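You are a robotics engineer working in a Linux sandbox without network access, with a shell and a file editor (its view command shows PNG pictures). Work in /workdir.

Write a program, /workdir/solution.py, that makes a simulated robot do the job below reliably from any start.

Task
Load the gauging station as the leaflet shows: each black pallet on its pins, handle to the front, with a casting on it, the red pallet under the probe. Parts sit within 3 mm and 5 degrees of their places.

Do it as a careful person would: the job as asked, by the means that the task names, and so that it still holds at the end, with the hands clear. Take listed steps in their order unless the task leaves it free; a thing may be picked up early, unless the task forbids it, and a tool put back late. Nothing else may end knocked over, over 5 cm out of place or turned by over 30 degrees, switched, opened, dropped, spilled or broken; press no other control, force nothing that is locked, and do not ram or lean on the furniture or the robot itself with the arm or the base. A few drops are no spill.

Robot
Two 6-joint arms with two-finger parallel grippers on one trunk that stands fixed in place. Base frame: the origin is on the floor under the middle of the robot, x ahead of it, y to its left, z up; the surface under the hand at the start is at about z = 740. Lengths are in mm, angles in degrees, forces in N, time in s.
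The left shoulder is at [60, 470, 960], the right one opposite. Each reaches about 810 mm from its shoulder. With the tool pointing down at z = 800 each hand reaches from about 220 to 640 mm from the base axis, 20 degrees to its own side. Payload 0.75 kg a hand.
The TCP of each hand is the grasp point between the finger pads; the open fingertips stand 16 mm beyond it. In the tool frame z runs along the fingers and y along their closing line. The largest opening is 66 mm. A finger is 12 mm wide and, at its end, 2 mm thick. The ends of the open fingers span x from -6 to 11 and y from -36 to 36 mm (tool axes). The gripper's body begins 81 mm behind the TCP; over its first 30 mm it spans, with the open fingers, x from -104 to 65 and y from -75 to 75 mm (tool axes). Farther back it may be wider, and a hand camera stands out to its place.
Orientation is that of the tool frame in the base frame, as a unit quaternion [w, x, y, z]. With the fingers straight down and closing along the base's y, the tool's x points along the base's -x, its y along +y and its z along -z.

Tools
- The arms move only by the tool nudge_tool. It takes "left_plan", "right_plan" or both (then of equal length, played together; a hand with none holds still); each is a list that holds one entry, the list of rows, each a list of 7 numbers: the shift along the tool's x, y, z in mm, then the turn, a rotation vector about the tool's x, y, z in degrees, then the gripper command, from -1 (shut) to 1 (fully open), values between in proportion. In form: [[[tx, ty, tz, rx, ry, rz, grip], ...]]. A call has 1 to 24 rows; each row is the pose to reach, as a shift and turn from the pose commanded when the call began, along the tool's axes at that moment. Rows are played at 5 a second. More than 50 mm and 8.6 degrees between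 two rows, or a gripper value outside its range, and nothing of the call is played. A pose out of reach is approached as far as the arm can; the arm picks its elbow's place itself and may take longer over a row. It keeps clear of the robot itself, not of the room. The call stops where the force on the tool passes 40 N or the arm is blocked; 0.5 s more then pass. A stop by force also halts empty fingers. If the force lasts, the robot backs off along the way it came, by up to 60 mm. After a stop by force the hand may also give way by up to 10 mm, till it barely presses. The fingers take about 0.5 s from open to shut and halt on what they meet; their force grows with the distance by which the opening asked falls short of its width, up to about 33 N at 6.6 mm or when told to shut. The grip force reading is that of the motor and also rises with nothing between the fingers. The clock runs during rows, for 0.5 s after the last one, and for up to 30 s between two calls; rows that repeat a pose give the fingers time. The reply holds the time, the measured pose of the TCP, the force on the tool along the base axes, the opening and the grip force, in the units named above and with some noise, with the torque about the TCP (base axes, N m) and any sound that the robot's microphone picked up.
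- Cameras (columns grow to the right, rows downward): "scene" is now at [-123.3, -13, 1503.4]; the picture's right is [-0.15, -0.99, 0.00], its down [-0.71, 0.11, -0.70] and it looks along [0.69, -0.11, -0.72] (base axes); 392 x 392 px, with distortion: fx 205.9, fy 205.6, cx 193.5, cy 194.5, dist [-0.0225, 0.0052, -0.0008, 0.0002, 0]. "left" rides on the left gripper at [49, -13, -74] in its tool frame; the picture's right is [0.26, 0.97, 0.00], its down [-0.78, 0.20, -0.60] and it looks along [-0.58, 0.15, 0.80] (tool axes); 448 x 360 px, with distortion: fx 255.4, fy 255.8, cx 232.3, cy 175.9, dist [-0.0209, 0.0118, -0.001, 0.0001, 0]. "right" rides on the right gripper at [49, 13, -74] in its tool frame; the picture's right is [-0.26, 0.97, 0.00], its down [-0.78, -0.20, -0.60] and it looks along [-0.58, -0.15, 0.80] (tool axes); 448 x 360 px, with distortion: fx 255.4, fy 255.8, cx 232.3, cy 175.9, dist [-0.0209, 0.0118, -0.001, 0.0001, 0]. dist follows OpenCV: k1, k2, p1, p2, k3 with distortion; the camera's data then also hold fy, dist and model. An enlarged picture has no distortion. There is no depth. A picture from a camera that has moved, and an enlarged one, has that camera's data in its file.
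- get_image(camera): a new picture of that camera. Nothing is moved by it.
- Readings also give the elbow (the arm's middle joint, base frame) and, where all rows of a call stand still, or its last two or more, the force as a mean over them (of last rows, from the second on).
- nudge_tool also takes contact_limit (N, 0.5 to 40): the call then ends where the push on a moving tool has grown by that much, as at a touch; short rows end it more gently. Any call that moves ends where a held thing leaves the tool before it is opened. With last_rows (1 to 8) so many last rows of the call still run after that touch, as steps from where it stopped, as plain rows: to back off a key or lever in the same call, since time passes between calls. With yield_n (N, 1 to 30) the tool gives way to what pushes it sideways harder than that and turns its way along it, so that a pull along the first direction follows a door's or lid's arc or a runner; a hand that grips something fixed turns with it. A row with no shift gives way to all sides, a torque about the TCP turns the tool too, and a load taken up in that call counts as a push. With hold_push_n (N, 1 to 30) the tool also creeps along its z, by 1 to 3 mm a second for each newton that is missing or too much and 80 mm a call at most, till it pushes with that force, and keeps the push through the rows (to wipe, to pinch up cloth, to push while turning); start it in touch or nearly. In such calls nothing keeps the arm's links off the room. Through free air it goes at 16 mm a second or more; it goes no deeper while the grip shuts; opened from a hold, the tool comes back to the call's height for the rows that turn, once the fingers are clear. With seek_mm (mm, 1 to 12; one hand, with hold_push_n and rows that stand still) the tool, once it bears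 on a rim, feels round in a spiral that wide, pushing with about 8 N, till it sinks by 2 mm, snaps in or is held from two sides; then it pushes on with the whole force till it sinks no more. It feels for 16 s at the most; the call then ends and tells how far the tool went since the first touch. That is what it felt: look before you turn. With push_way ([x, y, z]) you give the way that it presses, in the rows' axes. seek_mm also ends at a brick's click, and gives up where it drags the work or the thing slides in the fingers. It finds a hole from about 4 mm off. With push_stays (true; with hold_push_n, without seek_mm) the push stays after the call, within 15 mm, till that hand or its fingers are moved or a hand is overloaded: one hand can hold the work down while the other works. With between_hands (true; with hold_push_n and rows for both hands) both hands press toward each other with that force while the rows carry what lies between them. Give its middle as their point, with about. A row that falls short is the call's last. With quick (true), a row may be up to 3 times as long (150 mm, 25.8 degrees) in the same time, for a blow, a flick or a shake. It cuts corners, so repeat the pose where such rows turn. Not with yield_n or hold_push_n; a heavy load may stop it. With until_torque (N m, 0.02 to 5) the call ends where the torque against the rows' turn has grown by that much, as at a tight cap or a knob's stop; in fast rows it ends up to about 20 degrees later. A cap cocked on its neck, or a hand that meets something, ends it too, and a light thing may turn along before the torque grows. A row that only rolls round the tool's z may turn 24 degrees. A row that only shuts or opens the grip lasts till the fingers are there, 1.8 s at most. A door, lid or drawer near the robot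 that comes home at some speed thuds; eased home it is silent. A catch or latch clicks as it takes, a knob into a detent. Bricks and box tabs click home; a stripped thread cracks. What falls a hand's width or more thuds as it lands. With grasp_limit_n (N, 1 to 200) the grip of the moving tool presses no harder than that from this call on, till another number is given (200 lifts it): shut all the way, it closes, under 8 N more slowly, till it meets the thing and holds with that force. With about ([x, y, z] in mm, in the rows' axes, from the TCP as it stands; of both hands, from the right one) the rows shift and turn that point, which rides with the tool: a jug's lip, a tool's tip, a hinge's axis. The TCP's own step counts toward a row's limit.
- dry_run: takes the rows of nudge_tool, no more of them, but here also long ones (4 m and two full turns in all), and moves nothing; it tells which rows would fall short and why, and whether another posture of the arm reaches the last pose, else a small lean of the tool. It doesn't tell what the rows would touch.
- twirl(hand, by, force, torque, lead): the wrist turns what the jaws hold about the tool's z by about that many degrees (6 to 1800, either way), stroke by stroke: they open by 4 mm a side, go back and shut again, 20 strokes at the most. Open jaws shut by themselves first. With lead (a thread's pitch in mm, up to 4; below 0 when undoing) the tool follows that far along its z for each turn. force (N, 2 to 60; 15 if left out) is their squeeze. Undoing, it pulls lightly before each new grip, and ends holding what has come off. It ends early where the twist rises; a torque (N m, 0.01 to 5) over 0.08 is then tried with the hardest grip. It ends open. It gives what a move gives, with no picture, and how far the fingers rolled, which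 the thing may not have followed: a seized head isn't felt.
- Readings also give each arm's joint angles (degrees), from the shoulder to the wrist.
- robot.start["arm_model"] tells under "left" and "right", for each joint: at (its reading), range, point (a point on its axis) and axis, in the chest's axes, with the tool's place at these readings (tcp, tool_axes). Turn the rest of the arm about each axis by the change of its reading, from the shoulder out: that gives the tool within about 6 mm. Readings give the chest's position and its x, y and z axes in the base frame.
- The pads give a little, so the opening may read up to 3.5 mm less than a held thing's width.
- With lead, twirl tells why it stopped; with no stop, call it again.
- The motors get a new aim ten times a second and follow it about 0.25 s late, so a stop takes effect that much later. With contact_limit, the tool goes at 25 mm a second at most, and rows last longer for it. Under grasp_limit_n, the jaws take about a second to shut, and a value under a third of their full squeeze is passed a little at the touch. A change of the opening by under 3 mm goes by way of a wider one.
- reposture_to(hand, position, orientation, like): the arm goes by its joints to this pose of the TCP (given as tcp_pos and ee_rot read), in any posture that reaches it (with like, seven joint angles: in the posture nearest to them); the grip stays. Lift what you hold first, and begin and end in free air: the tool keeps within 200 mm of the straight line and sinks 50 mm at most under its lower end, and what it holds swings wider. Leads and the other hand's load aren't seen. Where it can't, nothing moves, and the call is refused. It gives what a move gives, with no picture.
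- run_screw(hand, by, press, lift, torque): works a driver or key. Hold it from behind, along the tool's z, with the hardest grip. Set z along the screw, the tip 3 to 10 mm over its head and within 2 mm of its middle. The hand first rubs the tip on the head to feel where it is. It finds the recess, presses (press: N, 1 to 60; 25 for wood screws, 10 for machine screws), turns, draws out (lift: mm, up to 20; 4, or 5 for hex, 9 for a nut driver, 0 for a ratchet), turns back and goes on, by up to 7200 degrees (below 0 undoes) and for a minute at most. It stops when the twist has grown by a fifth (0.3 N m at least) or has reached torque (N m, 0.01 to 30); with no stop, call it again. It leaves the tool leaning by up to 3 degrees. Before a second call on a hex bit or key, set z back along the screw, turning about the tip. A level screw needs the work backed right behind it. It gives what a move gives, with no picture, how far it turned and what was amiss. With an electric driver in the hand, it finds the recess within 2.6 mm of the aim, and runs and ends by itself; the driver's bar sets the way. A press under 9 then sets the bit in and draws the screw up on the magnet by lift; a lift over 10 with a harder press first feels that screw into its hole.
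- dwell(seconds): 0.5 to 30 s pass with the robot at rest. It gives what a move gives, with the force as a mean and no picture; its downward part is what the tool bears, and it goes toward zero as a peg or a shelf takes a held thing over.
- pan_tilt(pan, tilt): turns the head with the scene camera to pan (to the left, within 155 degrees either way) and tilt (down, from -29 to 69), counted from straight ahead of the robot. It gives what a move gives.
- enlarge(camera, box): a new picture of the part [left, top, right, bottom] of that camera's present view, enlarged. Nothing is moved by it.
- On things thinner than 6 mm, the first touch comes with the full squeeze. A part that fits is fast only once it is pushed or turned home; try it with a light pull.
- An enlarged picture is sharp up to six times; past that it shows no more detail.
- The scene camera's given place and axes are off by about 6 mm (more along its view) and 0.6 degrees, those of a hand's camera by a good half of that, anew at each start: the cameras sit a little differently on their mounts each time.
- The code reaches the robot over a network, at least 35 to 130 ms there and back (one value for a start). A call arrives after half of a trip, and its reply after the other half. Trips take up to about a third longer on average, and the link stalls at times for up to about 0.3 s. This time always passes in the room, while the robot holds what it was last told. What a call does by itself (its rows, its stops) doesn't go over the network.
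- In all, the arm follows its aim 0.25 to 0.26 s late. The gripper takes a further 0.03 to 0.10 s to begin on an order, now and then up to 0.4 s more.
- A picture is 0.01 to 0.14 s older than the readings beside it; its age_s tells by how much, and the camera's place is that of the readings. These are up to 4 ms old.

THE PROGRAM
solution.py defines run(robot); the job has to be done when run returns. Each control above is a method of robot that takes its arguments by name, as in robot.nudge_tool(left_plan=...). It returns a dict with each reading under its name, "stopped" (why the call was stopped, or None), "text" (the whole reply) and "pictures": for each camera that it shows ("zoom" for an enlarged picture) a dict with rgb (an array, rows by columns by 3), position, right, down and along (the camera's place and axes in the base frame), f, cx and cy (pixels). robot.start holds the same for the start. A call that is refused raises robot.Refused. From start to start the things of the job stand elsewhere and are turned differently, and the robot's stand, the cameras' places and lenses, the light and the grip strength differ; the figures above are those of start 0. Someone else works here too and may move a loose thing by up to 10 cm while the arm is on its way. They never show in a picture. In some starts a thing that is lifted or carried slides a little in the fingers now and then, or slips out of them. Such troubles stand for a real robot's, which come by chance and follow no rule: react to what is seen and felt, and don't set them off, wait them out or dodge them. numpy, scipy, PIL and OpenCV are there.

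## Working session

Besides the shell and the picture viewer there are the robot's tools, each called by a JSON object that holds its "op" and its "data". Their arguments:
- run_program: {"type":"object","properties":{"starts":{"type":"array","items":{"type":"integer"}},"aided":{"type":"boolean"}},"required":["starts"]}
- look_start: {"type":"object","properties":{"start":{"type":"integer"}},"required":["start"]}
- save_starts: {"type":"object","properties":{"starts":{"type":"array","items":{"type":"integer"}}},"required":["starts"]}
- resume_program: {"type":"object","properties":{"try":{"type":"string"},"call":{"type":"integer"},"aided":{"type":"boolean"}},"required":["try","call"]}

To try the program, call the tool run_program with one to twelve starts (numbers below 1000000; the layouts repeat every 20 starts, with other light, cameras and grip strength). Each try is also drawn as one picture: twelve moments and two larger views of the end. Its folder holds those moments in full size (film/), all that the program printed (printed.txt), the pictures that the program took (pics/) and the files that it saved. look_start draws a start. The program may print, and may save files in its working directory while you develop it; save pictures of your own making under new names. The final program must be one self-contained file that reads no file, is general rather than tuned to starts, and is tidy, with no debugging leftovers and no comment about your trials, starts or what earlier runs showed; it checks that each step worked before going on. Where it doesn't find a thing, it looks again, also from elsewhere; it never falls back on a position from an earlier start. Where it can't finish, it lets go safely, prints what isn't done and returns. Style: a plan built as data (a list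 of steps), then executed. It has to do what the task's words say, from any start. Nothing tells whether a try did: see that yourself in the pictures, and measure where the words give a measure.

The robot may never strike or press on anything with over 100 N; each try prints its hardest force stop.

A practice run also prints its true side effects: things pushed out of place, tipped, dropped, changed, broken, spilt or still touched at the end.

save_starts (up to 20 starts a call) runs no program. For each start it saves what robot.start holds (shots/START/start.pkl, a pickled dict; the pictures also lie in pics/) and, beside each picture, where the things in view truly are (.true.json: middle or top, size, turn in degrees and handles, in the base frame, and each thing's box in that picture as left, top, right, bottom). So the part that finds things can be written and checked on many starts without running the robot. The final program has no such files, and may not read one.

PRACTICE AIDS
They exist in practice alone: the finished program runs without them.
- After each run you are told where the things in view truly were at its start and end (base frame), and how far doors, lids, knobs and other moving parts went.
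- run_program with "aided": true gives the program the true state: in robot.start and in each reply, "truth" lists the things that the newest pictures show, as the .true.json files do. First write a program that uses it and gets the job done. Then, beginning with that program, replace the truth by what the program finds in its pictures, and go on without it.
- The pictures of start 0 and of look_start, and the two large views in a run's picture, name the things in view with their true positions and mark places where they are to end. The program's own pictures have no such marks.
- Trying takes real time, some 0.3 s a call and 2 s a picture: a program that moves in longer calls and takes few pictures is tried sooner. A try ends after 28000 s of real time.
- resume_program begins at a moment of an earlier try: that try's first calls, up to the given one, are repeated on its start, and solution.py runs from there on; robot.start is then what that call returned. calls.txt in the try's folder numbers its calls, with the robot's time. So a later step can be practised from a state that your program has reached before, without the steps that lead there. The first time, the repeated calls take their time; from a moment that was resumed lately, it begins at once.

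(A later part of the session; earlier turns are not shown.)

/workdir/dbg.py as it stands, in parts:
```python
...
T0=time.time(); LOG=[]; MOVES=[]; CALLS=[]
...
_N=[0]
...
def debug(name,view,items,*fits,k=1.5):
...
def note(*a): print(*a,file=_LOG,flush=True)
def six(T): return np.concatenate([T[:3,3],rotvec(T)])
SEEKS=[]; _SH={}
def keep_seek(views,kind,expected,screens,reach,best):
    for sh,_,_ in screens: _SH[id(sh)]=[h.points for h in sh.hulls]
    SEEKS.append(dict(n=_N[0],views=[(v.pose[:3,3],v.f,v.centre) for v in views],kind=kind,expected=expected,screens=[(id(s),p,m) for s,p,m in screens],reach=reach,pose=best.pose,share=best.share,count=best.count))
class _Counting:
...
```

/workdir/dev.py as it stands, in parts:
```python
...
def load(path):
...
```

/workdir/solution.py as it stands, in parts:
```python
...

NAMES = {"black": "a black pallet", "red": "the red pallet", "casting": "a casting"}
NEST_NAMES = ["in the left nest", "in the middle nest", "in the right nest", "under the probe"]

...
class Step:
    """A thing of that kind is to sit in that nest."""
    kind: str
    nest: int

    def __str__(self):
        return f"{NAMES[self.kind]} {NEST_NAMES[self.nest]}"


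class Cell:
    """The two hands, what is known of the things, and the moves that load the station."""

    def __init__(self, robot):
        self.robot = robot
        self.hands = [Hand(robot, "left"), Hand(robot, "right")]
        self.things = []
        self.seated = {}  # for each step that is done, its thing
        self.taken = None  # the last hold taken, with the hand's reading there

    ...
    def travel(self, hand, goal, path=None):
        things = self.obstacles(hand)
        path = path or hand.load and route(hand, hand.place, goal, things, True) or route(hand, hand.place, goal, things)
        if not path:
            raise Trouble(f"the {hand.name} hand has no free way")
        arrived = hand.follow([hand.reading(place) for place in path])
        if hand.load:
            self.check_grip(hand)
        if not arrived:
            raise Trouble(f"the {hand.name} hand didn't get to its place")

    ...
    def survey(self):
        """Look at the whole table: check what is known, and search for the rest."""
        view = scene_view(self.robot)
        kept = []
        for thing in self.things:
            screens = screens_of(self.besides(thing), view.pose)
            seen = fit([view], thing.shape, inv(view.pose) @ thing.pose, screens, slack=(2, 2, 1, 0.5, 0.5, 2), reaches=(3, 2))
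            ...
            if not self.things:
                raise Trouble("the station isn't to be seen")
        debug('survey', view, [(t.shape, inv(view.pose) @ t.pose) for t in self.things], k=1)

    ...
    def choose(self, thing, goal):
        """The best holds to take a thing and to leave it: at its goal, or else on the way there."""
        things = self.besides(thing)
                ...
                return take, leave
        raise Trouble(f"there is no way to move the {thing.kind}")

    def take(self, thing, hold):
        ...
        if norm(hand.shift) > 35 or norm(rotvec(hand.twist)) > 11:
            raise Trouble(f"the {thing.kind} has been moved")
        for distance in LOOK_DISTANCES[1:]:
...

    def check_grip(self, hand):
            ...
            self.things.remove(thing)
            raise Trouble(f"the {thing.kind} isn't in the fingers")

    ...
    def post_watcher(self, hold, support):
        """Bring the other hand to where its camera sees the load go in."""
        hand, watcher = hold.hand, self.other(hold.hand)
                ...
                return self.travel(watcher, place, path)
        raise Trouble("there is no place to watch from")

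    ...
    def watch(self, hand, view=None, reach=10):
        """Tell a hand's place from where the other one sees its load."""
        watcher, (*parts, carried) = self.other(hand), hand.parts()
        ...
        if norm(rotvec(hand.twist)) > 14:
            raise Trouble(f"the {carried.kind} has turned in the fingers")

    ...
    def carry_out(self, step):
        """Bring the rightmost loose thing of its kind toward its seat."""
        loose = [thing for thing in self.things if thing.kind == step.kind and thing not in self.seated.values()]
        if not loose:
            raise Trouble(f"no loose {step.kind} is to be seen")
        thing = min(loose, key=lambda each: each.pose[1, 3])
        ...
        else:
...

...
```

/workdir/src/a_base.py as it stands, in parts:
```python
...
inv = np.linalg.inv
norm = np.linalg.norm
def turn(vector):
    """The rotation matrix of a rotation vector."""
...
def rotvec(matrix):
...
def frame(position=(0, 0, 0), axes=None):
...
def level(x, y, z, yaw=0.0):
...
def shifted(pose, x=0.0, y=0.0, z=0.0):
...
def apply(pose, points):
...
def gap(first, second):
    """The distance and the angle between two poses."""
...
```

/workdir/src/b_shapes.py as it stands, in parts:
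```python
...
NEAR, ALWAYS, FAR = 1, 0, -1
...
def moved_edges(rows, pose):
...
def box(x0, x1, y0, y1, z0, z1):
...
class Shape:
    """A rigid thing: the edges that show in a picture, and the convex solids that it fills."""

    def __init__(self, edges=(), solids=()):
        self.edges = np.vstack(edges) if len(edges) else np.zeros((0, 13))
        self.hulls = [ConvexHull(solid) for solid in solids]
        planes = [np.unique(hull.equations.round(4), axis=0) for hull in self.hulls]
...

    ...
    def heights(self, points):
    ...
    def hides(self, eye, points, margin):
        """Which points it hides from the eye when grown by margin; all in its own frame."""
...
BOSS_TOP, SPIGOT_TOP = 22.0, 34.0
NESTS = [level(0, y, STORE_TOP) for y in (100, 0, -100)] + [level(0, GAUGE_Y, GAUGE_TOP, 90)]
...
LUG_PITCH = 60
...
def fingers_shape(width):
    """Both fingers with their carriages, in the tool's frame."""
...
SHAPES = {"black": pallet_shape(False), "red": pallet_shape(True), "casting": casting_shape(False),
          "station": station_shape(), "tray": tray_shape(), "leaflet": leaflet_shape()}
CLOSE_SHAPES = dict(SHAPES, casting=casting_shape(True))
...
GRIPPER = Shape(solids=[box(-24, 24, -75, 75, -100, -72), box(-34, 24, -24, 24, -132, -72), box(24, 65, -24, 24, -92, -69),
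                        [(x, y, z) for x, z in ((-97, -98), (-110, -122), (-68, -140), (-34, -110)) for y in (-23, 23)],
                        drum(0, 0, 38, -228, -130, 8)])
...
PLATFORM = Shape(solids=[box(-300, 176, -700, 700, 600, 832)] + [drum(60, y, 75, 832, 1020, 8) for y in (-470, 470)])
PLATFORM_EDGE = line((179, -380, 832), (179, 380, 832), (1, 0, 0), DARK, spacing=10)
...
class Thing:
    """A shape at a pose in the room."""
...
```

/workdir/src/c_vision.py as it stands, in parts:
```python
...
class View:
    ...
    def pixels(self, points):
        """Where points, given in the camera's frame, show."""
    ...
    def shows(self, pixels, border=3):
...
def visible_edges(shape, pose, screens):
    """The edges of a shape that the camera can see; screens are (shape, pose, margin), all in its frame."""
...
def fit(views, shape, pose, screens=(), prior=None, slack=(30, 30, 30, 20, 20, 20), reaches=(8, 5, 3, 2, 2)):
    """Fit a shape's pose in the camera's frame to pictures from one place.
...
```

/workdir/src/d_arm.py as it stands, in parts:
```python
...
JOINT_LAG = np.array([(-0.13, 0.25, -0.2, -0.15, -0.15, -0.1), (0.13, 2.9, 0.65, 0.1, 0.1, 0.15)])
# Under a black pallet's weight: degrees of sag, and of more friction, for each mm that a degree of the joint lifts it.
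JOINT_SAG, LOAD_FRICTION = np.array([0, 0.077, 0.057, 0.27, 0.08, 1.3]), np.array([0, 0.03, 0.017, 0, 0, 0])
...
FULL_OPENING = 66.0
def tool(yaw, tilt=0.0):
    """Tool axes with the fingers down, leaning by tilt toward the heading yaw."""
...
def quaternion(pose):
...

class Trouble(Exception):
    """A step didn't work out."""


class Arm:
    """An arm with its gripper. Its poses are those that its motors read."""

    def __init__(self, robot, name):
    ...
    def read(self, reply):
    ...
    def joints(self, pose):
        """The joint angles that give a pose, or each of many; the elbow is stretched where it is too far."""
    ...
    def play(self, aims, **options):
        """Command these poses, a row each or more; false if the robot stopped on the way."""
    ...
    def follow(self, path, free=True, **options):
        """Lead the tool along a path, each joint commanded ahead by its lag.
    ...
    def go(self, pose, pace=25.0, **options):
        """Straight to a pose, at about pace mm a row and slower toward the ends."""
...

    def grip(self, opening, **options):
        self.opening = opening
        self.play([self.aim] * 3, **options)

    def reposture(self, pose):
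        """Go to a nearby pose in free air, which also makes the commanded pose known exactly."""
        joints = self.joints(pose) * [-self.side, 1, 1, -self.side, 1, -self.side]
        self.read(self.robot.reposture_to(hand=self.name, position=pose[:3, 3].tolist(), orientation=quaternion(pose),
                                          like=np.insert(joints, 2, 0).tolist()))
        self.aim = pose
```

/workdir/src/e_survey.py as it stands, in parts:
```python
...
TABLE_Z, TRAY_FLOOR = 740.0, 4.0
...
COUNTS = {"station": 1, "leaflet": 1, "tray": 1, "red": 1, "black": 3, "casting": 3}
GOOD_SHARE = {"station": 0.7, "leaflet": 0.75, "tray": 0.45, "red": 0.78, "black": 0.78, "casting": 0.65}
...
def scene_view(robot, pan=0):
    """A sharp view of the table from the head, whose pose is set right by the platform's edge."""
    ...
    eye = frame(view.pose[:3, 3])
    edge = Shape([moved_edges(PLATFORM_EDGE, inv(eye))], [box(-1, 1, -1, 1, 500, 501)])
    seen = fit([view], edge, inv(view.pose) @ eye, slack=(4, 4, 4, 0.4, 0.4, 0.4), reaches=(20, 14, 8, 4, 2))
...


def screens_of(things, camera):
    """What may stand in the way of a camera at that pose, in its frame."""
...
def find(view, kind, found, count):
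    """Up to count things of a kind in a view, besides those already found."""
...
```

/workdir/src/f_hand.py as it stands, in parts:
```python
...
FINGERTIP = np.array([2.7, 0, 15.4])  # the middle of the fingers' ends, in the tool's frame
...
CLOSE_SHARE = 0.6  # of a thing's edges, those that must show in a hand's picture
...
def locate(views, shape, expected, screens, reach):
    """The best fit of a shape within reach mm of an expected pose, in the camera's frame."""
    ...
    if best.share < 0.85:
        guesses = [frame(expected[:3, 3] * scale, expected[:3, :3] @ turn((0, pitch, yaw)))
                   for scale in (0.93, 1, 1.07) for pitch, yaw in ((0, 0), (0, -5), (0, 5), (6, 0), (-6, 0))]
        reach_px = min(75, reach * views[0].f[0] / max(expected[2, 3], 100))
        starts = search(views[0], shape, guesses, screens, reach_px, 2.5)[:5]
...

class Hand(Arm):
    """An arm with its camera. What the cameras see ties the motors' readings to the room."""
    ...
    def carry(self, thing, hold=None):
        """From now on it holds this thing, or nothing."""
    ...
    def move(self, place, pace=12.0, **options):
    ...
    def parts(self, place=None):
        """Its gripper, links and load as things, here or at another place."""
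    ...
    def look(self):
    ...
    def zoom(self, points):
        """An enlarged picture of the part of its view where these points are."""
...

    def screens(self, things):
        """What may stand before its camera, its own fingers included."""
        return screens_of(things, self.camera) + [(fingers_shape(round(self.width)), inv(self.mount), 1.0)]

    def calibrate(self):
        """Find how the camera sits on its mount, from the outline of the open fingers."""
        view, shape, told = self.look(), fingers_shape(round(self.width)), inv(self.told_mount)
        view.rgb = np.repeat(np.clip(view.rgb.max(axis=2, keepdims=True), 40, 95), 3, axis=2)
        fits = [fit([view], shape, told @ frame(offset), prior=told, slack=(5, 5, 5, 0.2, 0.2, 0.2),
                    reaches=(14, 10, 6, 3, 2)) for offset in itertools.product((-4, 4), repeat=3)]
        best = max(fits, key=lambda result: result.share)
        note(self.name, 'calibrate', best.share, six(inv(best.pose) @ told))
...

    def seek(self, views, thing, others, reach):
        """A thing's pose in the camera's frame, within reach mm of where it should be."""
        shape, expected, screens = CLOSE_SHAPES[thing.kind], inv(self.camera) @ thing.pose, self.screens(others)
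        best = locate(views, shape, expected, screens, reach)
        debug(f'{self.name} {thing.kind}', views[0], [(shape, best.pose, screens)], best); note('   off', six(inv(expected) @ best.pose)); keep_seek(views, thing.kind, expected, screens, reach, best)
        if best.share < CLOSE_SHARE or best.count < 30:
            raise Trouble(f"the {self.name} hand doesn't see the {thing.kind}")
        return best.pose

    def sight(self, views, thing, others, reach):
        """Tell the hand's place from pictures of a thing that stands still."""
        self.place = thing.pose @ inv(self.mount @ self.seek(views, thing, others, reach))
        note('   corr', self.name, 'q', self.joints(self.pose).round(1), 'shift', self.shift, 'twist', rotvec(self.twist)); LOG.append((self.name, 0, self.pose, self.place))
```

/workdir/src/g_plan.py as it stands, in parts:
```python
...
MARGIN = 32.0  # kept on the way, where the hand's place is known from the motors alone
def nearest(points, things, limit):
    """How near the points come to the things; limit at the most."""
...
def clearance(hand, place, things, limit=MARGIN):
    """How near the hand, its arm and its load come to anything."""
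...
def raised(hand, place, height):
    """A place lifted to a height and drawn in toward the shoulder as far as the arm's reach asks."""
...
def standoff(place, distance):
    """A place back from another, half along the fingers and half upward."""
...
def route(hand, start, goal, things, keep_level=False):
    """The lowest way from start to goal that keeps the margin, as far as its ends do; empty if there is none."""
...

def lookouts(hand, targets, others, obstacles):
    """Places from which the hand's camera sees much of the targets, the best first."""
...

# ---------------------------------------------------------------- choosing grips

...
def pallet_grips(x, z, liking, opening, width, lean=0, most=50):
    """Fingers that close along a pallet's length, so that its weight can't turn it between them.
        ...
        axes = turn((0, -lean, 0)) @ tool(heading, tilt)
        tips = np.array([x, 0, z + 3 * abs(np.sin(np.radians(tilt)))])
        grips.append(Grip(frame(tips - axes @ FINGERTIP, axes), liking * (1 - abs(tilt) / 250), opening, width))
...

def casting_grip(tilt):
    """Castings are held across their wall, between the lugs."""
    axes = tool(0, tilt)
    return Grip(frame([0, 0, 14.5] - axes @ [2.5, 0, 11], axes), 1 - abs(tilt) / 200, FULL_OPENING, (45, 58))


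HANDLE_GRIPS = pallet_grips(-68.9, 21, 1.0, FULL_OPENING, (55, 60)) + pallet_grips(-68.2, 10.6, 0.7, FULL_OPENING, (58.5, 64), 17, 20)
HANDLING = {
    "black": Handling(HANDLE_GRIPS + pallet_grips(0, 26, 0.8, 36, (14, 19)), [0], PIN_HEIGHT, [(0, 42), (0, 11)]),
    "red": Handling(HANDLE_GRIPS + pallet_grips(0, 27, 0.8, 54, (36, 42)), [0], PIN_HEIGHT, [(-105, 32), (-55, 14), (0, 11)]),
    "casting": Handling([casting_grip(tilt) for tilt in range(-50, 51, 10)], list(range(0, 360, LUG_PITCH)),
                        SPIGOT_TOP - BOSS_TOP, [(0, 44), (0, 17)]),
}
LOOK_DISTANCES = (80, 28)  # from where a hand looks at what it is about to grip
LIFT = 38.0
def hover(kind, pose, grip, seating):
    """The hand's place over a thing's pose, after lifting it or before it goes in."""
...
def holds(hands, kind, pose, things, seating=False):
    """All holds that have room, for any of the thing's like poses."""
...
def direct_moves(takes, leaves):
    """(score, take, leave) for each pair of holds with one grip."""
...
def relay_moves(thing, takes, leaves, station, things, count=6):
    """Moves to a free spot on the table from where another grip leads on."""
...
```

```bash
cd /workdir; cat > g15.py <<'E'
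from devv import *
import re
D=pickle.load(open('runs/045_start21/dry.pkl','rb'))
a=Arm.__new__(Arm); a.side=-1; a.shoulder=np.array([60.,-470,960])
bad=[]
for p,c,t in D:
    f='every row' not in t
    pts=np.vstack([GRIPPER.skin,fingers_shape(66).skin]); W=apply(p,pts); h=np.maximum.reduceat(PLATFORM.heights(W),PLATFORM.firsts,axis=1); i=np.unravel_index(h.argmin(),h.shape)
    if f and c>2: print(round(c,1),p[:3,3].round(),a.joints(p).round(),'pt',pts[i[0]].round(),W[i[0]].round(),i[1],re.findall(r'row \d: ([^;]*); short by ([\d.]+)',t))
cs=np.array([(c,'every row' not in t) for p,c,t in D])
for lo in range(-4,28,4): m=(cs[:,0]>=lo)&(cs[:,0]<lo+4); print(lo,m.sum(),cs[m,1].sum())
E
python3 g15.py | cut -c1-200
```

```text
5.2 [ 232. -416.  799.] [ 15.  -2. 154.   4.  32. 119.] pt [-16. -50. -26.] [ 181. -417.  828.] 0 [("the arm would meet the robot's body", '6.0')]
2.4 [ 231. -357.  793.] [ 23.   4. 149.  20.  33. -70.] pt [ 17.  55. -32.] [ 178. -364.  832.] 0 [("the arm would meet the robot's body", '5.0')]
2.8 [ 273. -536.  787.] [-45.  14. 146.  50.  43. 160.] pt [-24.  75. -72.] [ 179. -569.  825.] 0 [('joint 6 at its end (1 is at the shoulder)', '12.0')]
4.2 [ 261. -247.  783.] [ 61.  21. 126. -28.  47. -39.] pt [-97.  23. -98.] [ 173. -152.  836.] 0 [("the arm would meet the robot's body", '4.0')]
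6.6 [ 211. -464.  795.] [  11.    1.  153.  -10.   39. -136.] pt [-16.  50. -26.] [ 183. -498.  833.] 0 [("the arm would meet the robot's body", '11.0')]
4.2 [ 245. -272.  788.] [ 62.  11. 143. -46.  30. -52.] pt [-24.  61. -56.] [ 180. -312.  828.] 0 [("the arm would meet the robot's body", '11.0')]
17.6 [ 256. -611.  798.] [-49.  16. 131.  19.  55. 153.] pt [-24.  75. -72.] [ 194. -685.  845.] 0 [('joint 6 at its end (1 is at the shoulder)', '37.0')]
6.0 [ 224. -369.  785.] [ 28.   1. 155.   9.  22.  -2.] pt [ 25.  56. -50.] [ 179. -329.  838.] 0 [("the arm would meet the robot's body", '4.0')]
3.9 [ 224. -581.  785.] [-29.   1. 155. -15.  21. 145.] pt [-24. -61. -56.] [ 180. -526.  835.] 0 [("the arm would meet the robot's body", '4.0')]
17.8 [ 256. -203.  790.] [  64.   20.  124.  -27.   42. -113.] pt [-24. -68. -82.] [ 194. -134.  846.] 0 [('joint 6 at its end (1 is at the shoulder)', '81.0')]
6.3 [ 207. -464.  789.] [ -5.  -4. 161.  12.  26. -26.] pt [ 17.  55. -32.] [ 182. -417.  826.] 0 [("the arm would meet the robot's body", '41.0')]
2.9 [ 220. -548.  792.] [-11.   1. 155. -26.  31.  50.] pt [ 17. -55. -32.] [ 177. -573.  835.] 0 [("the arm would meet the robot's body", '5.0')]
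9.0 [ 233. -568.  790.] [-42.   8. 146.  20.  40. 147.] pt [-24.  61. -56.] [ 185. -627.  831.] 0 [('joint 6 at its end (1 is at the shoulder)', '30.0')]
2.3 [ 225. -485.  785.] [  1.   5. 151.  -9.  36. 117.] pt [ -1. -58. -38.] [ 178. -465.  832.] 0 [("the arm would meet the robot's body", '16.0')]
4.9 [ 251. -526.  777.] [-32.   5. 157.  47.  21. 119.] pt [-110.  -23. -122.] [ 129. -497.  885.] 1 [('joint 6 at its end (1 is at the shoulder)', '24.0')]
6.0 [ 250. -449.  783.] [  -7.    2.  157.   35.   22. -122.] pt [ 25.  61. -61.] [ 182. -478.  835.] 0 [("the arm would meet the robot's body", '6.0')]
2.2 [ 239. -428.  798.] [ 10.  -6. 159.   7.  22. 132.] pt [-20. -58. -38.] [ 178. -410.  833.] 0 [("the arm would meet the robot's body", '23.0')]
3.9 [ 228. -606.  775.] [ -27.    9.  149.  -29.   27. -143.] pt [-22.  60. -45.] [ 180. -631.  832.] 0 [("the arm would meet the robot's body", '21.0')]
16.8 [ 282. -512.  780.] [   8.    7.  158.  -81.   22. -136.] pt [ -24.  -75. -100.] [ 193. -445.  841.] 0 [('joint 6 at its end (1 is at the shoulder)', '5.0')]
18.1 [ 249. -502.  786.] [-33.   9. 151.  39.  38. 131.] pt [-110.  -23. -122.] [ 142. -500.  913.] 1 [('joint 6 at its end (1 is at the shoulder)', '26.0')]
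11.1 [ 229. -584.  766.] [ -12.   12.  153.  -54.   28. -116.] pt [-97. -23. -98.] [ 162. -488.  843.] 0 [("the arm would meet the robot's body", '61.0')]
-4 29 22.0
0 30 18.0
4 31 8.0
8 30 2.0
12 34 0.0
16 38 4.0
20 38 0.0
24 30 0.0
```

```bash
cd /workdir; cp -r src src_bak5; python3 - <<'E'
def sub(p,old,new):
    s=open(p).read(); assert s.count(old)==1,(p,old,s.count(old)); open(p,'w').write(s.replace(old,new))
def between(p,a,b,new):
    s=open(p).read(); i=s.index(a); j=s.index(b,i) if b else len(s); open(p,'w').write(s[:i]+new+s[j:])

# shapes: an outline without solids
sub('src/b_shapes.py','''    def __init__(self, edges=(), solids=()):
        self.edges = np.vstack(edges) if len(edges) else np.zeros((0, 13))
''','''    def __init__(self, edges=(), solids=(box(0, 0.1, 0, 0.1, 0, 0.1),)):
        self.edges = np.vstack(edges) if len(edges) else np.zeros((0, 13))
''')
sub('src/e_survey.py',"Shape([moved_edges(PLATFORM_EDGE, inv(eye))], [box(-1, 1, -1, 1, 500, 501)])","Shape([moved_edges(PLATFORM_EDGE, inv(eye))])")

sub('src/d_arm.py','''class Trouble(Exception):
    """A step didn't work out."""
''','''class Trouble(Exception):
    """A step didn't work out; blame is a hand and its place, where another choice of them may help."""

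    def __init__(self, text, *blame):
        super().__init__(text)
        self.blame = blame
''')
sub('src/d_arm.py','''    def grip(self, opening, **options):
        self.opening = opening
        self.play([self.aim] * 3, **options)
''','''    def can_reach(self, pose):
        step = inv(self.aim) @ pose
        plan = [[*step[:3, 3].tolist(), *rotvec(step).tolist(), 1]]
        return "fall short" not in self.robot.dry_run(**{self.name + "_plan": [plan]})["text"]

    def grip(self, opening):
        self.opening = opening
        self.play([self.aim] * 8)
''')
between('src/d_arm.py',"        self.read(self.robot.reposture_to(",None,'''        try:
            self.read(self.robot.reposture_to(hand=self.name, position=pose[:3, 3].tolist(), orientation=quaternion(pose),
                                              like=np.insert(joints, 2, 0).tolist()))
            self.aim = pose
        except self.robot.Refused as refusal:
            print(f"The {self.name} arm stays as it is: {refusal}")
''')

p='src/f_hand.py'
sub(p,'''        guesses = [frame(expected[:3, 3] * scale, expected[:3, :3] @ turn((0, pitch, yaw)))
                   for scale in (0.93, 1, 1.07) for pitch, yaw in ((0, 0), (0, -5), (0, 5), (6, 0), (-6, 0))]
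''','''        ray = expected[:3, 3] / norm(expected[:3, 3])
        guesses = [frame(expected[:3, 3] * scale, turn(roll * ray) @ expected[:3, :3] @ turn((0, pitch, 0)))
                   for scale in (0.93, 1, 1.07) for pitch, roll in ((0, 0), (0, -3), (0, 3), (0, -6), (0, 6), (6, 0), (-6, 0))]
''')
sub(p,'''class Hand(Arm):''','''def outlines(things, others, camera):
    """The edges of things that show past each other and past the others, in the room's frame."""
    return np.vstack([moved_edges(visible_edges(CLOSE_SHAPES[thing.kind], inv(camera) @ thing.pose,
                                                screens_of([each for each in things + others if each is not thing], camera)),
                                  thing.pose) for thing in things])


class Hand(Arm):''')
between(p,"    def screens(self, things):","    def calibrate",'''    def screens(self, things):
        """What may stand before its camera, its own fingers included."""
        return screens_of(things, self.camera) + [(fingers_shape(round(self.width)), inv(self.mount), 1.0)]

    def in_view(self, place, points):
        """How many of the points would be well inside its picture, with the hand at a place."""
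        points = apply(inv(place), points)
        points = apply(inv(self.mount), points[~fingers_shape(FULL_OPENING).hides(self.mount[:3, 3], points, 4)])
        return self.lens.shows(self.lens.pixels(points), 25).sum()

''')
between(p,"    def seek(self, views",None,'''    def seek(self, views, thing, others, reach):
        """A thing's pose in the camera's frame, within reach mm of where it should be."""
        shape, expected, screens = CLOSE_SHAPES.get(thing.kind, thing.shape), inv(self.camera) @ thing.pose, self.screens(others)
        best = locate(views, shape, expected, screens, reach)
        debug(f'{self.name} {thing.kind}', views[0], [(shape, best.pose, screens)], best); note('   off', six(inv(expected) @ best.pose)); keep_seek(views, thing.kind, expected, screens, reach, best, shape)
        if best.share < CLOSE_SHARE or best.count < 30:
            raise Trouble(f"the {self.name} hand doesn't see the {thing.kind}")
        return best.pose

    def sight(self, views, things, others, centre, reach):
        """Tell the hand's place from pictures of things that stand still round a centre, past the others."""
        edges = moved_edges(outlines(things, others, self.camera), inv(centre))
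        edges[:, 12] = ALWAYS
        group = Thing(things[0].kind + " where it was", centre, Shape([edges]))
        self.place = centre @ inv(self.mount @ self.seek(views, group, [], reach))
        note('   corr', self.name, 'q', self.joints(self.pose).round(1), 'shift', self.shift, 'twist', rotvec(self.twist)); LOG.append((self.name, 0, self.pose, self.place))
''')
sub('dbg.py',"def keep_seek(views,kind,expected,screens,reach,best):","def keep_seek(views,kind,expected,screens,reach,best,shape):")
sub('dbg.py',"SEEKS.append(dict(n=_N[0],","SEEKS.append(dict(n=_N[0],edges=shape.edges.astype(np.float32) if kind not in SHAPES else None,")

p='src/g_plan.py'
between(p,"def lookouts(","# ---------------------------------------------------------------- choosing grips",'''def lookouts(hand, centre, scenes, obstacles):
    """Places from which the hand's camera sees much of each scene (things, and others before them), the best first."""
    choices = []
    for distance, slope, heading in itertools.product((220, 270, 330), (25, 40, 52), range(0, 360, 15)):
        axes = tool(heading, slope)
        camera = frame(centre - distance * axes[:, 2], axes)
        turns = [axes @ turn((0, 0, spin)) @ turn((0, 14, 0)) for spin in range(-150, 151, 30)]
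        places = [frame(camera[:3, 3] - each @ hand.mount[:3, 3], each) for each in turns]
        places = [(leeway, place) for leeway, place in zip(hand.leeway(places), places) if leeway > 3]
        if places and nearest(camera[None, :3, 3], obstacles, 60) >= 60:
            seen = [outlines(things, others, camera)[:, :3] for things, others in scenes]
            for leeway, place in places:
                counts = np.array([min(hand.in_view(place, points), 160) for points in seen])
                choices.append((counts.min() * counts.mean() * min(leeway + 40, 60) / distance ** 0.5, place))
    for _, place in sorted(choices, key=lambda choice: -choice[0]):
        if clearance(hand, place, obstacles, 50) >= 50:
            yield place


''')
sub(p,"z + 3 * abs(np.sin","z + 4.5 * abs(np.sin")
sub(p,"frame([0, 0, 14.5] - axes @ [2.5, 0, 11], axes)","frame([0, 0, depth] - axes @ (FINGERTIP - [0, 0, 6]), axes)")
sub(p,"def casting_grip(tilt):","def casting_grip(tilt, depth, liking):")
sub(p,"1 - abs(tilt) / 200, FULL_OPENING, (45, 58))","liking * (1 - abs(tilt) / 200), FULL_OPENING, (45, 58))")
sub(p,"[casting_grip(tilt) for tilt in range(-50, 51, 10)], list","[casting_grip(tilt, *kind) for tilt in range(-50, 51, 10) for kind in ((10, 1.0), (15, 0.7))],\n                        list")
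sub(p,"list(range(0, 360, LUG_PITCH)),\n                        SPIGOT_TOP","list(range(0, 360, LUG_PITCH)), SPIGOT_TOP")
sub(p,"pallet_grips(-68.9, 21, 1.0,","pallet_grips(-68.9, 15.3, 1.0,")
sub(p,"pallet_grips(-68.2, 10.6, 0.7,","pallet_grips(-68.2, 10.0, 0.7,")
sub(p,"pallet_grips(0, 26, 0.8, 36, (14, 19))","pallet_grips(0, 21.5, 0.7, 28, (14, 19))")
sub(p,"pallet_grips(0, 27, 0.8, 54, (36, 42))","pallet_grips(0, 21, 0.9, 54, (36, 42))")
E
cat > src/h_cell.py <<'E'

# ---------------------------------------------------------------- the work

NAMES = {"black": "a black pallet", "red": "the red pallet", "casting": "a casting"}
NEST_NAMES = ["in the left nest", "in the middle nest", "in the right nest", "under the probe"]
SEATED_MM, SEATED_DEGREES = 2.2, 3.5  # the most that a thing may be seen off its seat


@dataclass(frozen=True)
class Step:
    """A thing of that kind is to sit in that nest."""
    kind: str
    nest: int

    def __str__(self):
        return f"{NAMES[self.kind]} {NEST_NAMES[self.nest]}"


def is_home(off):
    return norm(off[:3, 3]) < SEATED_MM and norm(rotvec(off)) < SEATED_DEGREES


class Cell:
    """The two hands, what is known of the things, and the moves that load the station."""

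    def __init__(self, robot):
        self.robot = robot
        self.hands = [Hand(robot, "left"), Hand(robot, "right")]
        self.things = []
        self.seated = {}  # for each step that is done, its thing
        self.taken = None  # the last hold taken, with the hand's reading there
        self.blamed = []  # hands and places that have failed

    @property
    def station(self):
        return self.things[0]

    def other(self, hand):
        return self.hands[hand is self.hands[0]]

    def besides(self, *things):
        return [thing for thing in self.things if thing not in things]

    def obstacles(self, hand):
        return self.besides(hand.load, self.other(hand).load) + self.other(hand).parts()

    def landmarks(self):
        return [self.station] + [thing for thing in self.seated.values() if thing.kind != "casting"]

    def seat_of(self, step):
        return self.station.pose @ NESTS[step.nest] @ level(0, 0, BOSS_TOP if step.kind == "casting" else 0)

    def failures(self, hand, place, distance=15, angle=14):
        """How often it has failed near this place."""
        return sum(hand is each and np.less(gap(place, there), (distance, angle)).all() for each, there in self.blamed)

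    # ---- getting about

    def prepare(self):
        for hand in self.hands:
            hand.go(hand.rest, 40)
            hand.reposture(hand.rest)
            hand.calibrate()

    def travel(self, hand, goal, path=None):
        things = self.obstacles(hand)
        path = path or hand.load and route(hand, hand.place, goal, things, True) or route(hand, hand.place, goal, things)
        if not path:
            raise Trouble(f"the {hand.name} hand has no free way", hand, goal)
        arrived = hand.follow([hand.reading(place) for place in path])
        if hand.load:
            self.check_grip(hand)
        if not arrived:
            raise Trouble(f"the {hand.name} hand didn't get to its place", hand, goal)

    def park(self, hand):
        for _ in range(4):
            try:
                if gap(hand.pose, hand.rest)[0] > 30:
                    self.travel(hand, hand.rest)
                break
            except Trouble as trouble:
                print(trouble)
                hand.move(raised(hand, hand.place, hand.place[2, 3] + 40), 8, free=False)
        hand.place = hand.pose
        if hand.opening != FULL_OPENING:
            hand.grip(FULL_OPENING)
        hand.reposture(hand.rest)

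    def survey(self):
        """Look at the whole table: check what is known, and search for the rest."""
        view = scene_view(self.robot)
        kept = []
        for thing in self.things:
            screens = screens_of(self.besides(thing), view.pose)
            seen = fit([view], thing.shape, inv(view.pose) @ thing.pose, screens, slack=(2, 2, 1, 0.5, 0.5, 2), reaches=(3, 2))
            distance, angle = gap(view.pose @ seen.pose, thing.pose)
            note('check', thing.kind, round(seen.share, 2), seen.count, round(distance, 1), round(angle, 1))
            if thing is self.station or seen.share > GOOD_SHARE[thing.kind] - 0.1 and distance < 4 and angle < 4:
                kept.append(thing)
        self.things = kept
        self.seated = {step: thing for step, thing in self.seated.items() if thing in kept}
        for kind, count in COUNTS.items():
            missing = count - sum(thing.kind == kind for thing in self.things)
            if missing:
                self.things += find(view, kind, self.things, missing)
            if not self.things:
                raise Trouble("the station isn't to be seen")
        debug('survey', view, [(t.shape, inv(view.pose) @ t.pose) for t in self.things], k=1); note('things', ' '.join(t.kind[0] for t in self.things))

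    # ---- one thing from one place to another

    def choose(self, thing, goal):
        """The best holds to take a thing and to leave it: at its goal, or else on the way there."""
        things = self.besides(thing)
        takes, leaves = holds(self.hands, thing.kind, thing.pose, things), holds(self.hands, thing.kind, goal, things, True)
        for hold in takes + leaves:
            hold.score *= 0.4 ** self.failures(hold.hand, hold.place)
        moves = direct_moves(takes, leaves)
        if max((move[0] for move in moves), default=0) < 0.45:
            moves += [(0.6 * score, take, leave) for score, take, leave in relay_moves(thing, takes, leaves, self.station, things)]
        for score, take, leave in sorted(moves, key=lambda move: -move[0])[:10]:
            hand = take.hand
            hand.carry(thing, inv(take.grip.pose))
            path = route(hand, hover(thing.kind, take.pose, take.grip, False),
                         hover(thing.kind, leave.pose, leave.grip, leave.seating), self.obstacles(hand), True)
            hand.carry(None)
            if path:
                note('move', thing.kind, hand.name, round(score, 2), 'grip z', take.grip.pose[:3, 2], 'at', take.grip.pose[0, 3].round(), 'seat' if leave.seating else leave.pose[:2, 3])
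                return take, leave
        raise Trouble(f"there is no way to move the {thing.kind}")

    def take(self, thing, hold):
        hand = hold.hand
        thing.pose = hold.pose
        self.travel(hand, standoff(hold.place, LOOK_DISTANCES[0]))
        for distance, reach in zip(LOOK_DISTANCES, (45, 10)):
            if distance < LOOK_DISTANCES[0]:
                hand.move(standoff(hold.place, distance))
            before = hand.place
            try:
                hand.sight([hand.look()], [thing], self.besides(thing), thing.pose, reach)
            except Trouble as trouble:
                raise Trouble(str(trouble), hand, hold.place)
            if gap(before, hand.place)[0] > 0.8 * reach or norm(rotvec(hand.twist)) > 14:
                hand.place = before
                raise Trouble(f"the {thing.kind} has been moved")
        if not hand.can_reach(hand.reading(hold.place)):
            raise Trouble(f"the {hand.name} hand can't reach the {thing.kind} that way", hand, hold.place)
        hand.grip(hold.grip.opening)
        hand.move(standoff(hold.place, 8), 8)
        for _ in range(3):
            hand.move(hold.place, 4, free=False)
            note('   at grip', six(inv(hold.pose) @ hand.place @ inv(hold.grip.pose)))
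            if gap(hand.place, hold.place)[0] < 2.5:
                break
        if gap(hand.place, hold.place)[0] > 4.5:
            raise Trouble(f"the {hand.name} hand doesn't get round the {thing.kind}", hand, hold.place)
        hand.grip(0)
        hand.carry(thing, inv(hold.grip.pose))
        self.taken = hold, hand.pose
        note('   width', hand.width)
        self.check_grip(hand, hand, hold.place)
        hand.move(shifted(hand.place, z=LIFT), 8)
        self.check_grip(hand)

    def check_grip(self, hand, *blame):
        low, high = self.taken[0].grip.width
        if not low < hand.width < high:
            thing = hand.load
            note('LOST at', six(hand.place @ hand.hold), 'width', hand.width)
            hand.carry(None)
            self.things.remove(thing)
            raise Trouble(f"the {thing.kind} isn't in the fingers", *blame)

    def release(self, hand):
        hand.load.pose = hand.place @ hand.hold
        hand.carry(None)
        hand.grip(self.taken[0].grip.opening)
        hand.move(standoff(hand.place, LOOK_DISTANCES[0]), 8)

    def set_down(self, hold):
        hand = hold.hand
        self.travel(hand, shifted(hold.place, z=LIFT))
        hand.move(shifted(hold.place, z=8), 8)
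        hand.move(shifted(hold.place, z=-3), 3, free=False)
        self.release(hand)

    def post_watcher(self, hold):
        """Bring the other hand to where its camera sees the load go in."""
        hand, watcher = hold.hand, self.other(hold.hand)
        ends, others = [hand.parts(), hand.parts(hold.place)], self.besides(hand.load)
        scenes = [(parts[-1:], others + parts[:-1]) for parts in ends]
        scenes.append((self.landmarks(), self.besides(hand.load, *self.landmarks()) + ends[0]))
        centre = np.mean([parts[-1].pose[:3, 3] for parts in ends], axis=0)
        obstacles = others + ends[0] + ends[1] + hand.parts(standoff(hold.place, LOOK_DISTANCES[0]))
        places = (place for place in lookouts(watcher, centre, scenes, obstacles) if not self.failures(watcher, place, 70, 180))
        for place in itertools.islice(places, 12):
            path = route(watcher, watcher.place, place, self.obstacles(watcher))
            if path:
                return self.travel(watcher, place, path)
        raise Trouble("there is no place to watch from", hand, hold.place)

    def tie(self, hand, seat):
        """Tell the watching hand's place from the station, and the carrying hand's from its load."""
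        watcher, landmarks = self.other(hand), self.landmarks()
        others, view = self.besides(hand.load, *landmarks), watcher.look()
        watcher.sight([view], landmarks, others + hand.parts(), seat, 45)
        self.watch(hand, view, 30)
        close = watcher.zoom(apply(seat, box(-60, 60, -50, 50, -22, 0)))
        watcher.sight([close, view], landmarks, others + hand.parts(), seat, 5)
        self.watch(hand)

    def watch(self, hand, view=None, reach=15):
        """Tell a hand's place from where the other one sees its load."""
        watcher, (*parts, carried) = self.other(hand), hand.parts()
        views = [view or watcher.zoom(carried.points)]
        hand.place = watcher.camera @ watcher.seek(views, carried, self.besides(hand.load) + parts, reach) @ inv(hand.hold)
        if norm(rotvec(hand.twist)) > 16:
            raise Trouble(f"the {carried.kind} has turned in the fingers")

    def post_and_tie(self, hold):
        hand, watcher = hold.hand, self.other(hold.hand)
        for _ in range(3):
            self.post_watcher(hold)
            places = hand.place, watcher.place
            try:
                return self.tie(hand, hold.pose)
            except Trouble as trouble:
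                print(trouble); note('RETRY', trouble)
                hand.place, watcher.place = places
                self.check_grip(hand)
                self.blamed.append((watcher, watcher.place))
        raise Trouble(f"the {hand.load.kind} can't be watched going in", hand, hold.place)

    def insert(self, hold):
        """Lower the load onto its pins or spigot, setting it right as the other hand sees it."""
        hand, seat, handling = hold.hand, hold.pose, HANDLING[hold.hand.load.kind]

        def offset():
            self.check_grip(hand)
            self.watch(hand)
            off = inv(seat) @ hand.place @ hand.hold
            note('   LOAD', six(off), 'shift', hand.shift, 'twist', rotvec(hand.twist))
            return off

        def bring(x, z, pace=6, **options):
            hand.move(seat @ frame((x, 0, z)) @ inv(hand.hold), pace, **options)
            return offset()

        def wiggle():
            spots = [(1.5 * np.cos(angle), 1.5 * np.sin(angle), -3) for angle in np.radians(np.arange(0, 720, 60))]
            hand.follow([hand.reading(seat @ frame(spot) @ inv(hand.hold)) for spot in spots + [(0, 0, -3)]], free=False)
            return offset()

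        for x, z in handling.approach:
            off = bring(x, z)
        for _ in range(14):
            if norm(off[:2, 3]) < 1.6 and norm(rotvec(off)) < 2 and off[2, 3] > handling.entry - 1:
                off = bring(0, -2, 3, free=False)
                if 1.8 < off[2, 3] < handling.entry + 1:
                    off = wiggle()
                if is_home(shifted(off, z=-min(off[2, 3], 1.5))):
                    return
            off = bring(0, handling.approach[-1][1], 4)
        raise Trouble(f"the {hand.load.kind} doesn't go in", hand, hold.place)

    def seat(self, step, hold):
        hand, watcher, thing = hold.hand, self.other(hold.hand), hold.hand.load
        self.travel(hand, hover(step.kind, hold.pose, hold.grip, True))
        self.post_and_tie(hold)
        self.insert(hold)
        self.release(hand)
        thing.pose = watcher.camera @ watcher.seek([watcher.zoom(thing.points)], thing, self.besides(thing) + hand.parts(), 10)
        note('   FINAL', six(inv(hold.pose) @ thing.pose))
        if not is_home(inv(hold.pose) @ thing.pose):
            raise Trouble(f"the {thing.kind} doesn't sit right")
        thing.pose, self.seated[step] = hold.pose, thing
        self.park(watcher)

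    def carry_out(self, step):
        """Bring the rightmost loose thing of its kind toward its seat."""
        loose = [thing for thing in self.things if thing.kind == step.kind and thing not in self.seated.values()]
        if not loose:
            raise Trouble(f"no loose {step.kind} is to be seen")
        thing = min(loose, key=lambda each: each.pose[1, 3])
        take, leave = self.choose(thing, self.seat_of(step))
        self.take(thing, take)
        if leave.seating:
            self.seat(step, leave)
        else:
            self.set_down(leave)
        self.park(take.hand)

    # ---- after a mishap

    def put_back(self, hand):
        """Return the load to where it was taken; failing that, lower it onto what lies beneath."""
        hold, reading = self.taken
        try:
            self.check_grip(hand)
            hand.move(shifted(hand.place, z=15), 6)
            hand.shift, hand.twist = hold.place[:3, 3] - reading[:3, 3], hold.place[:3, :3] @ reading[:3, :3].T
            self.set_down(hold)
        except Trouble as trouble:
            print(trouble)
        if hand.load:
            points, things = hand.parts()[-1].points, self.besides(hand.load)
            drop = next(z for z in range(0, 600, 2) if points[:, 2].min() - z < TABLE_Z or nearest(points - [0, 0, z], things, 1) < 1)
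            hand.move(shifted(hand.place, z=-drop), 4, free=False)
            self.release(hand)

    def recover(self):
        """Put back what is still held, and get both hands out of the way."""
        for hand in sorted(self.hands, key=lambda each: each.load is not None):
            if hand.load:
                self.put_back(hand)
            elif gap(hand.pose, hand.rest)[0] > 30:
                if hand.opening == 0 and hand.width > 3:
                    hand.grip(min(hand.width + 14, FULL_OPENING))
                if clearance(hand, hand.place, self.obstacles(hand)) < MARGIN:
                    hand.move(standoff(hand.place, 40), 8)
            self.park(hand)
E
cat > src/z_run.py <<'E'


PLAN = [Step(kind, nest) for kind in ("black", "casting") for nest in (2, 1, 0)] + [Step("red", 3)]


def run(robot):
    cell = Cell(robot)
    cell.prepare()
    troubles = 0
    try:
      while troubles < 8:
        cell.survey()
        left = [step for step in PLAN if step not in cell.seated]
        if not left:
            break
        note('=====', left[0], round(time.time() - T0), 'call', robot.calls)
        try:
            cell.carry_out(left[0])
        except Trouble as trouble:
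            print(left[0], trouble); note('TROUBLE', trouble)
            troubles += 1
            if 'no loose' in str(trouble) or 'no way to' in str(trouble): break
            if trouble.blame:
                cell.blamed.append(trouble.blame)
            cell.recover()
    except Trouble as e:
        print('fatal', e)
    print(len(cell.seated), 'seated', round(time.time() - T0), round(time.process_time()))
E
cat g7.py
```

```text
from g5 import *
import sys
class Rb: start=pickle.load(open('shots/0/start.pkl','rb'))
H=[Hand(Rb,'left'),Hand(Rb,'right')]
def nm(h): 
    z=h.grip[:3,2]; return f"{h.hand.name[0]}{'f' if h.grip[0,0]>0 else 'u'}{np.degrees(np.arctan2(z[0],-z[2])):.0f}{'L' if abs(z[1])>.01 else ''}"
for s in map(int,sys.argv[1:]):
    t0=time.time(); th=[Thing(k,p) for k,p in pickle.load(open(f'survey/{s}/found.pkl','rb'))]; st=th[0]; done=[]; o=[]
    for h in H: h.pose=h.rest
    for kind,n in [('black',2),('black',1),('black',0),('casting',2),('casting',1),('casting',0),('red',3)]:
        t=min([x for x in th if x.kind==kind and x not in done],key=lambda x:x.pose[1,3]); goal=st.pose@NESTS[n]@level(0,0,22*(kind=='casting'))
        ot=[x for x in th if x is not t]; w=f'{kind[0]}{n}'
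        for k in range(3):
            takes=holds(H,kind,t.pose,ot); leaves=holds(H,kind,goal,ot,True); M=direct_moves(takes,leaves)
            if max([m[0] for m in M],default=0)<.45: M+=[(sc*.6,a,b) for sc,a,b in relay_moves(t,takes,leaves,st,ot)]
            p=None
            for j,(sc,a,b) in enumerate(sorted(M,key=lambda m:-m[0])[:10]):
                h=a.hand; other=H[h is H[0]]; obs=ot+other.parts(); h.load=t; h.hold=inv(a.grip); h.width=50 if kind=='casting' else 30
                hov=hover(kind,b.pose,b.grip,b.seating); p=route(h,hover(kind,a.pose,a.grip,False),hov,obs,True)
                if p: break
                h.load=None
            if not p: w+=f' NONE({len(takes)},{len(leaves)},{len(M)})'; break
            relay=not b.seating; w+=f" {'#'*j}{nm(a)}:{sc:.2f}"+(f'>{b.pose[:2,3].round().astype(int)}' if relay else '')
            mz=max((q@h.hold)[2,3] for q in p)-740
            if mz>150: w+=f' (z{mz:.0f})'
            if not relay and not (kind=='casting' and a.grip[0,2]<.26):
                fin=b.place; tg=Thing(kind,b.pose); parts=h.parts(fin)[:4]; anchor=st if kind!='casting' else min([x for x in done if x.kind=='black'],key=lambda x:gap(x.pose,goal)[0])
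                ok=False
                for j,pl in enumerate(lookouts(other,[tg,anchor],ot+parts+[tg],ot+parts+h.parts(hov)+h.parts(standoff(fin,80)))):
                    if route(other,other.rest,pl,ot+h.parts(hov)): ok=True; break
                    if j>8: break
                if ok:
                    cam=pl@other.mount; d=cam[:3,3]-goal[:3,3]; w+=f" e{norm(d):.0f}/{np.degrees(np.arcsin(d[2]/norm(d))):.0f}/{len(visible_edges(tg.shape,inv(cam)@tg.pose,screens_of(ot+parts,cam)))}"
                else: w+=' NOEYE'
            h.load=None; h.width=66
            if not route(h,h.rest,standoff(a.place,80),obs+[t]): w+=' NOROUTE1'
            t.pose=b.pose
            if not route(h,standoff(b.place,80),h.rest,obs+[t]): w+=' NOROUTE3'
            if not relay: break
        t.pose=goal; done.append(t); o.append(w)
    print(s,f'{time.time()-t0:.0f}s',' | '.join(o),flush=True)
```

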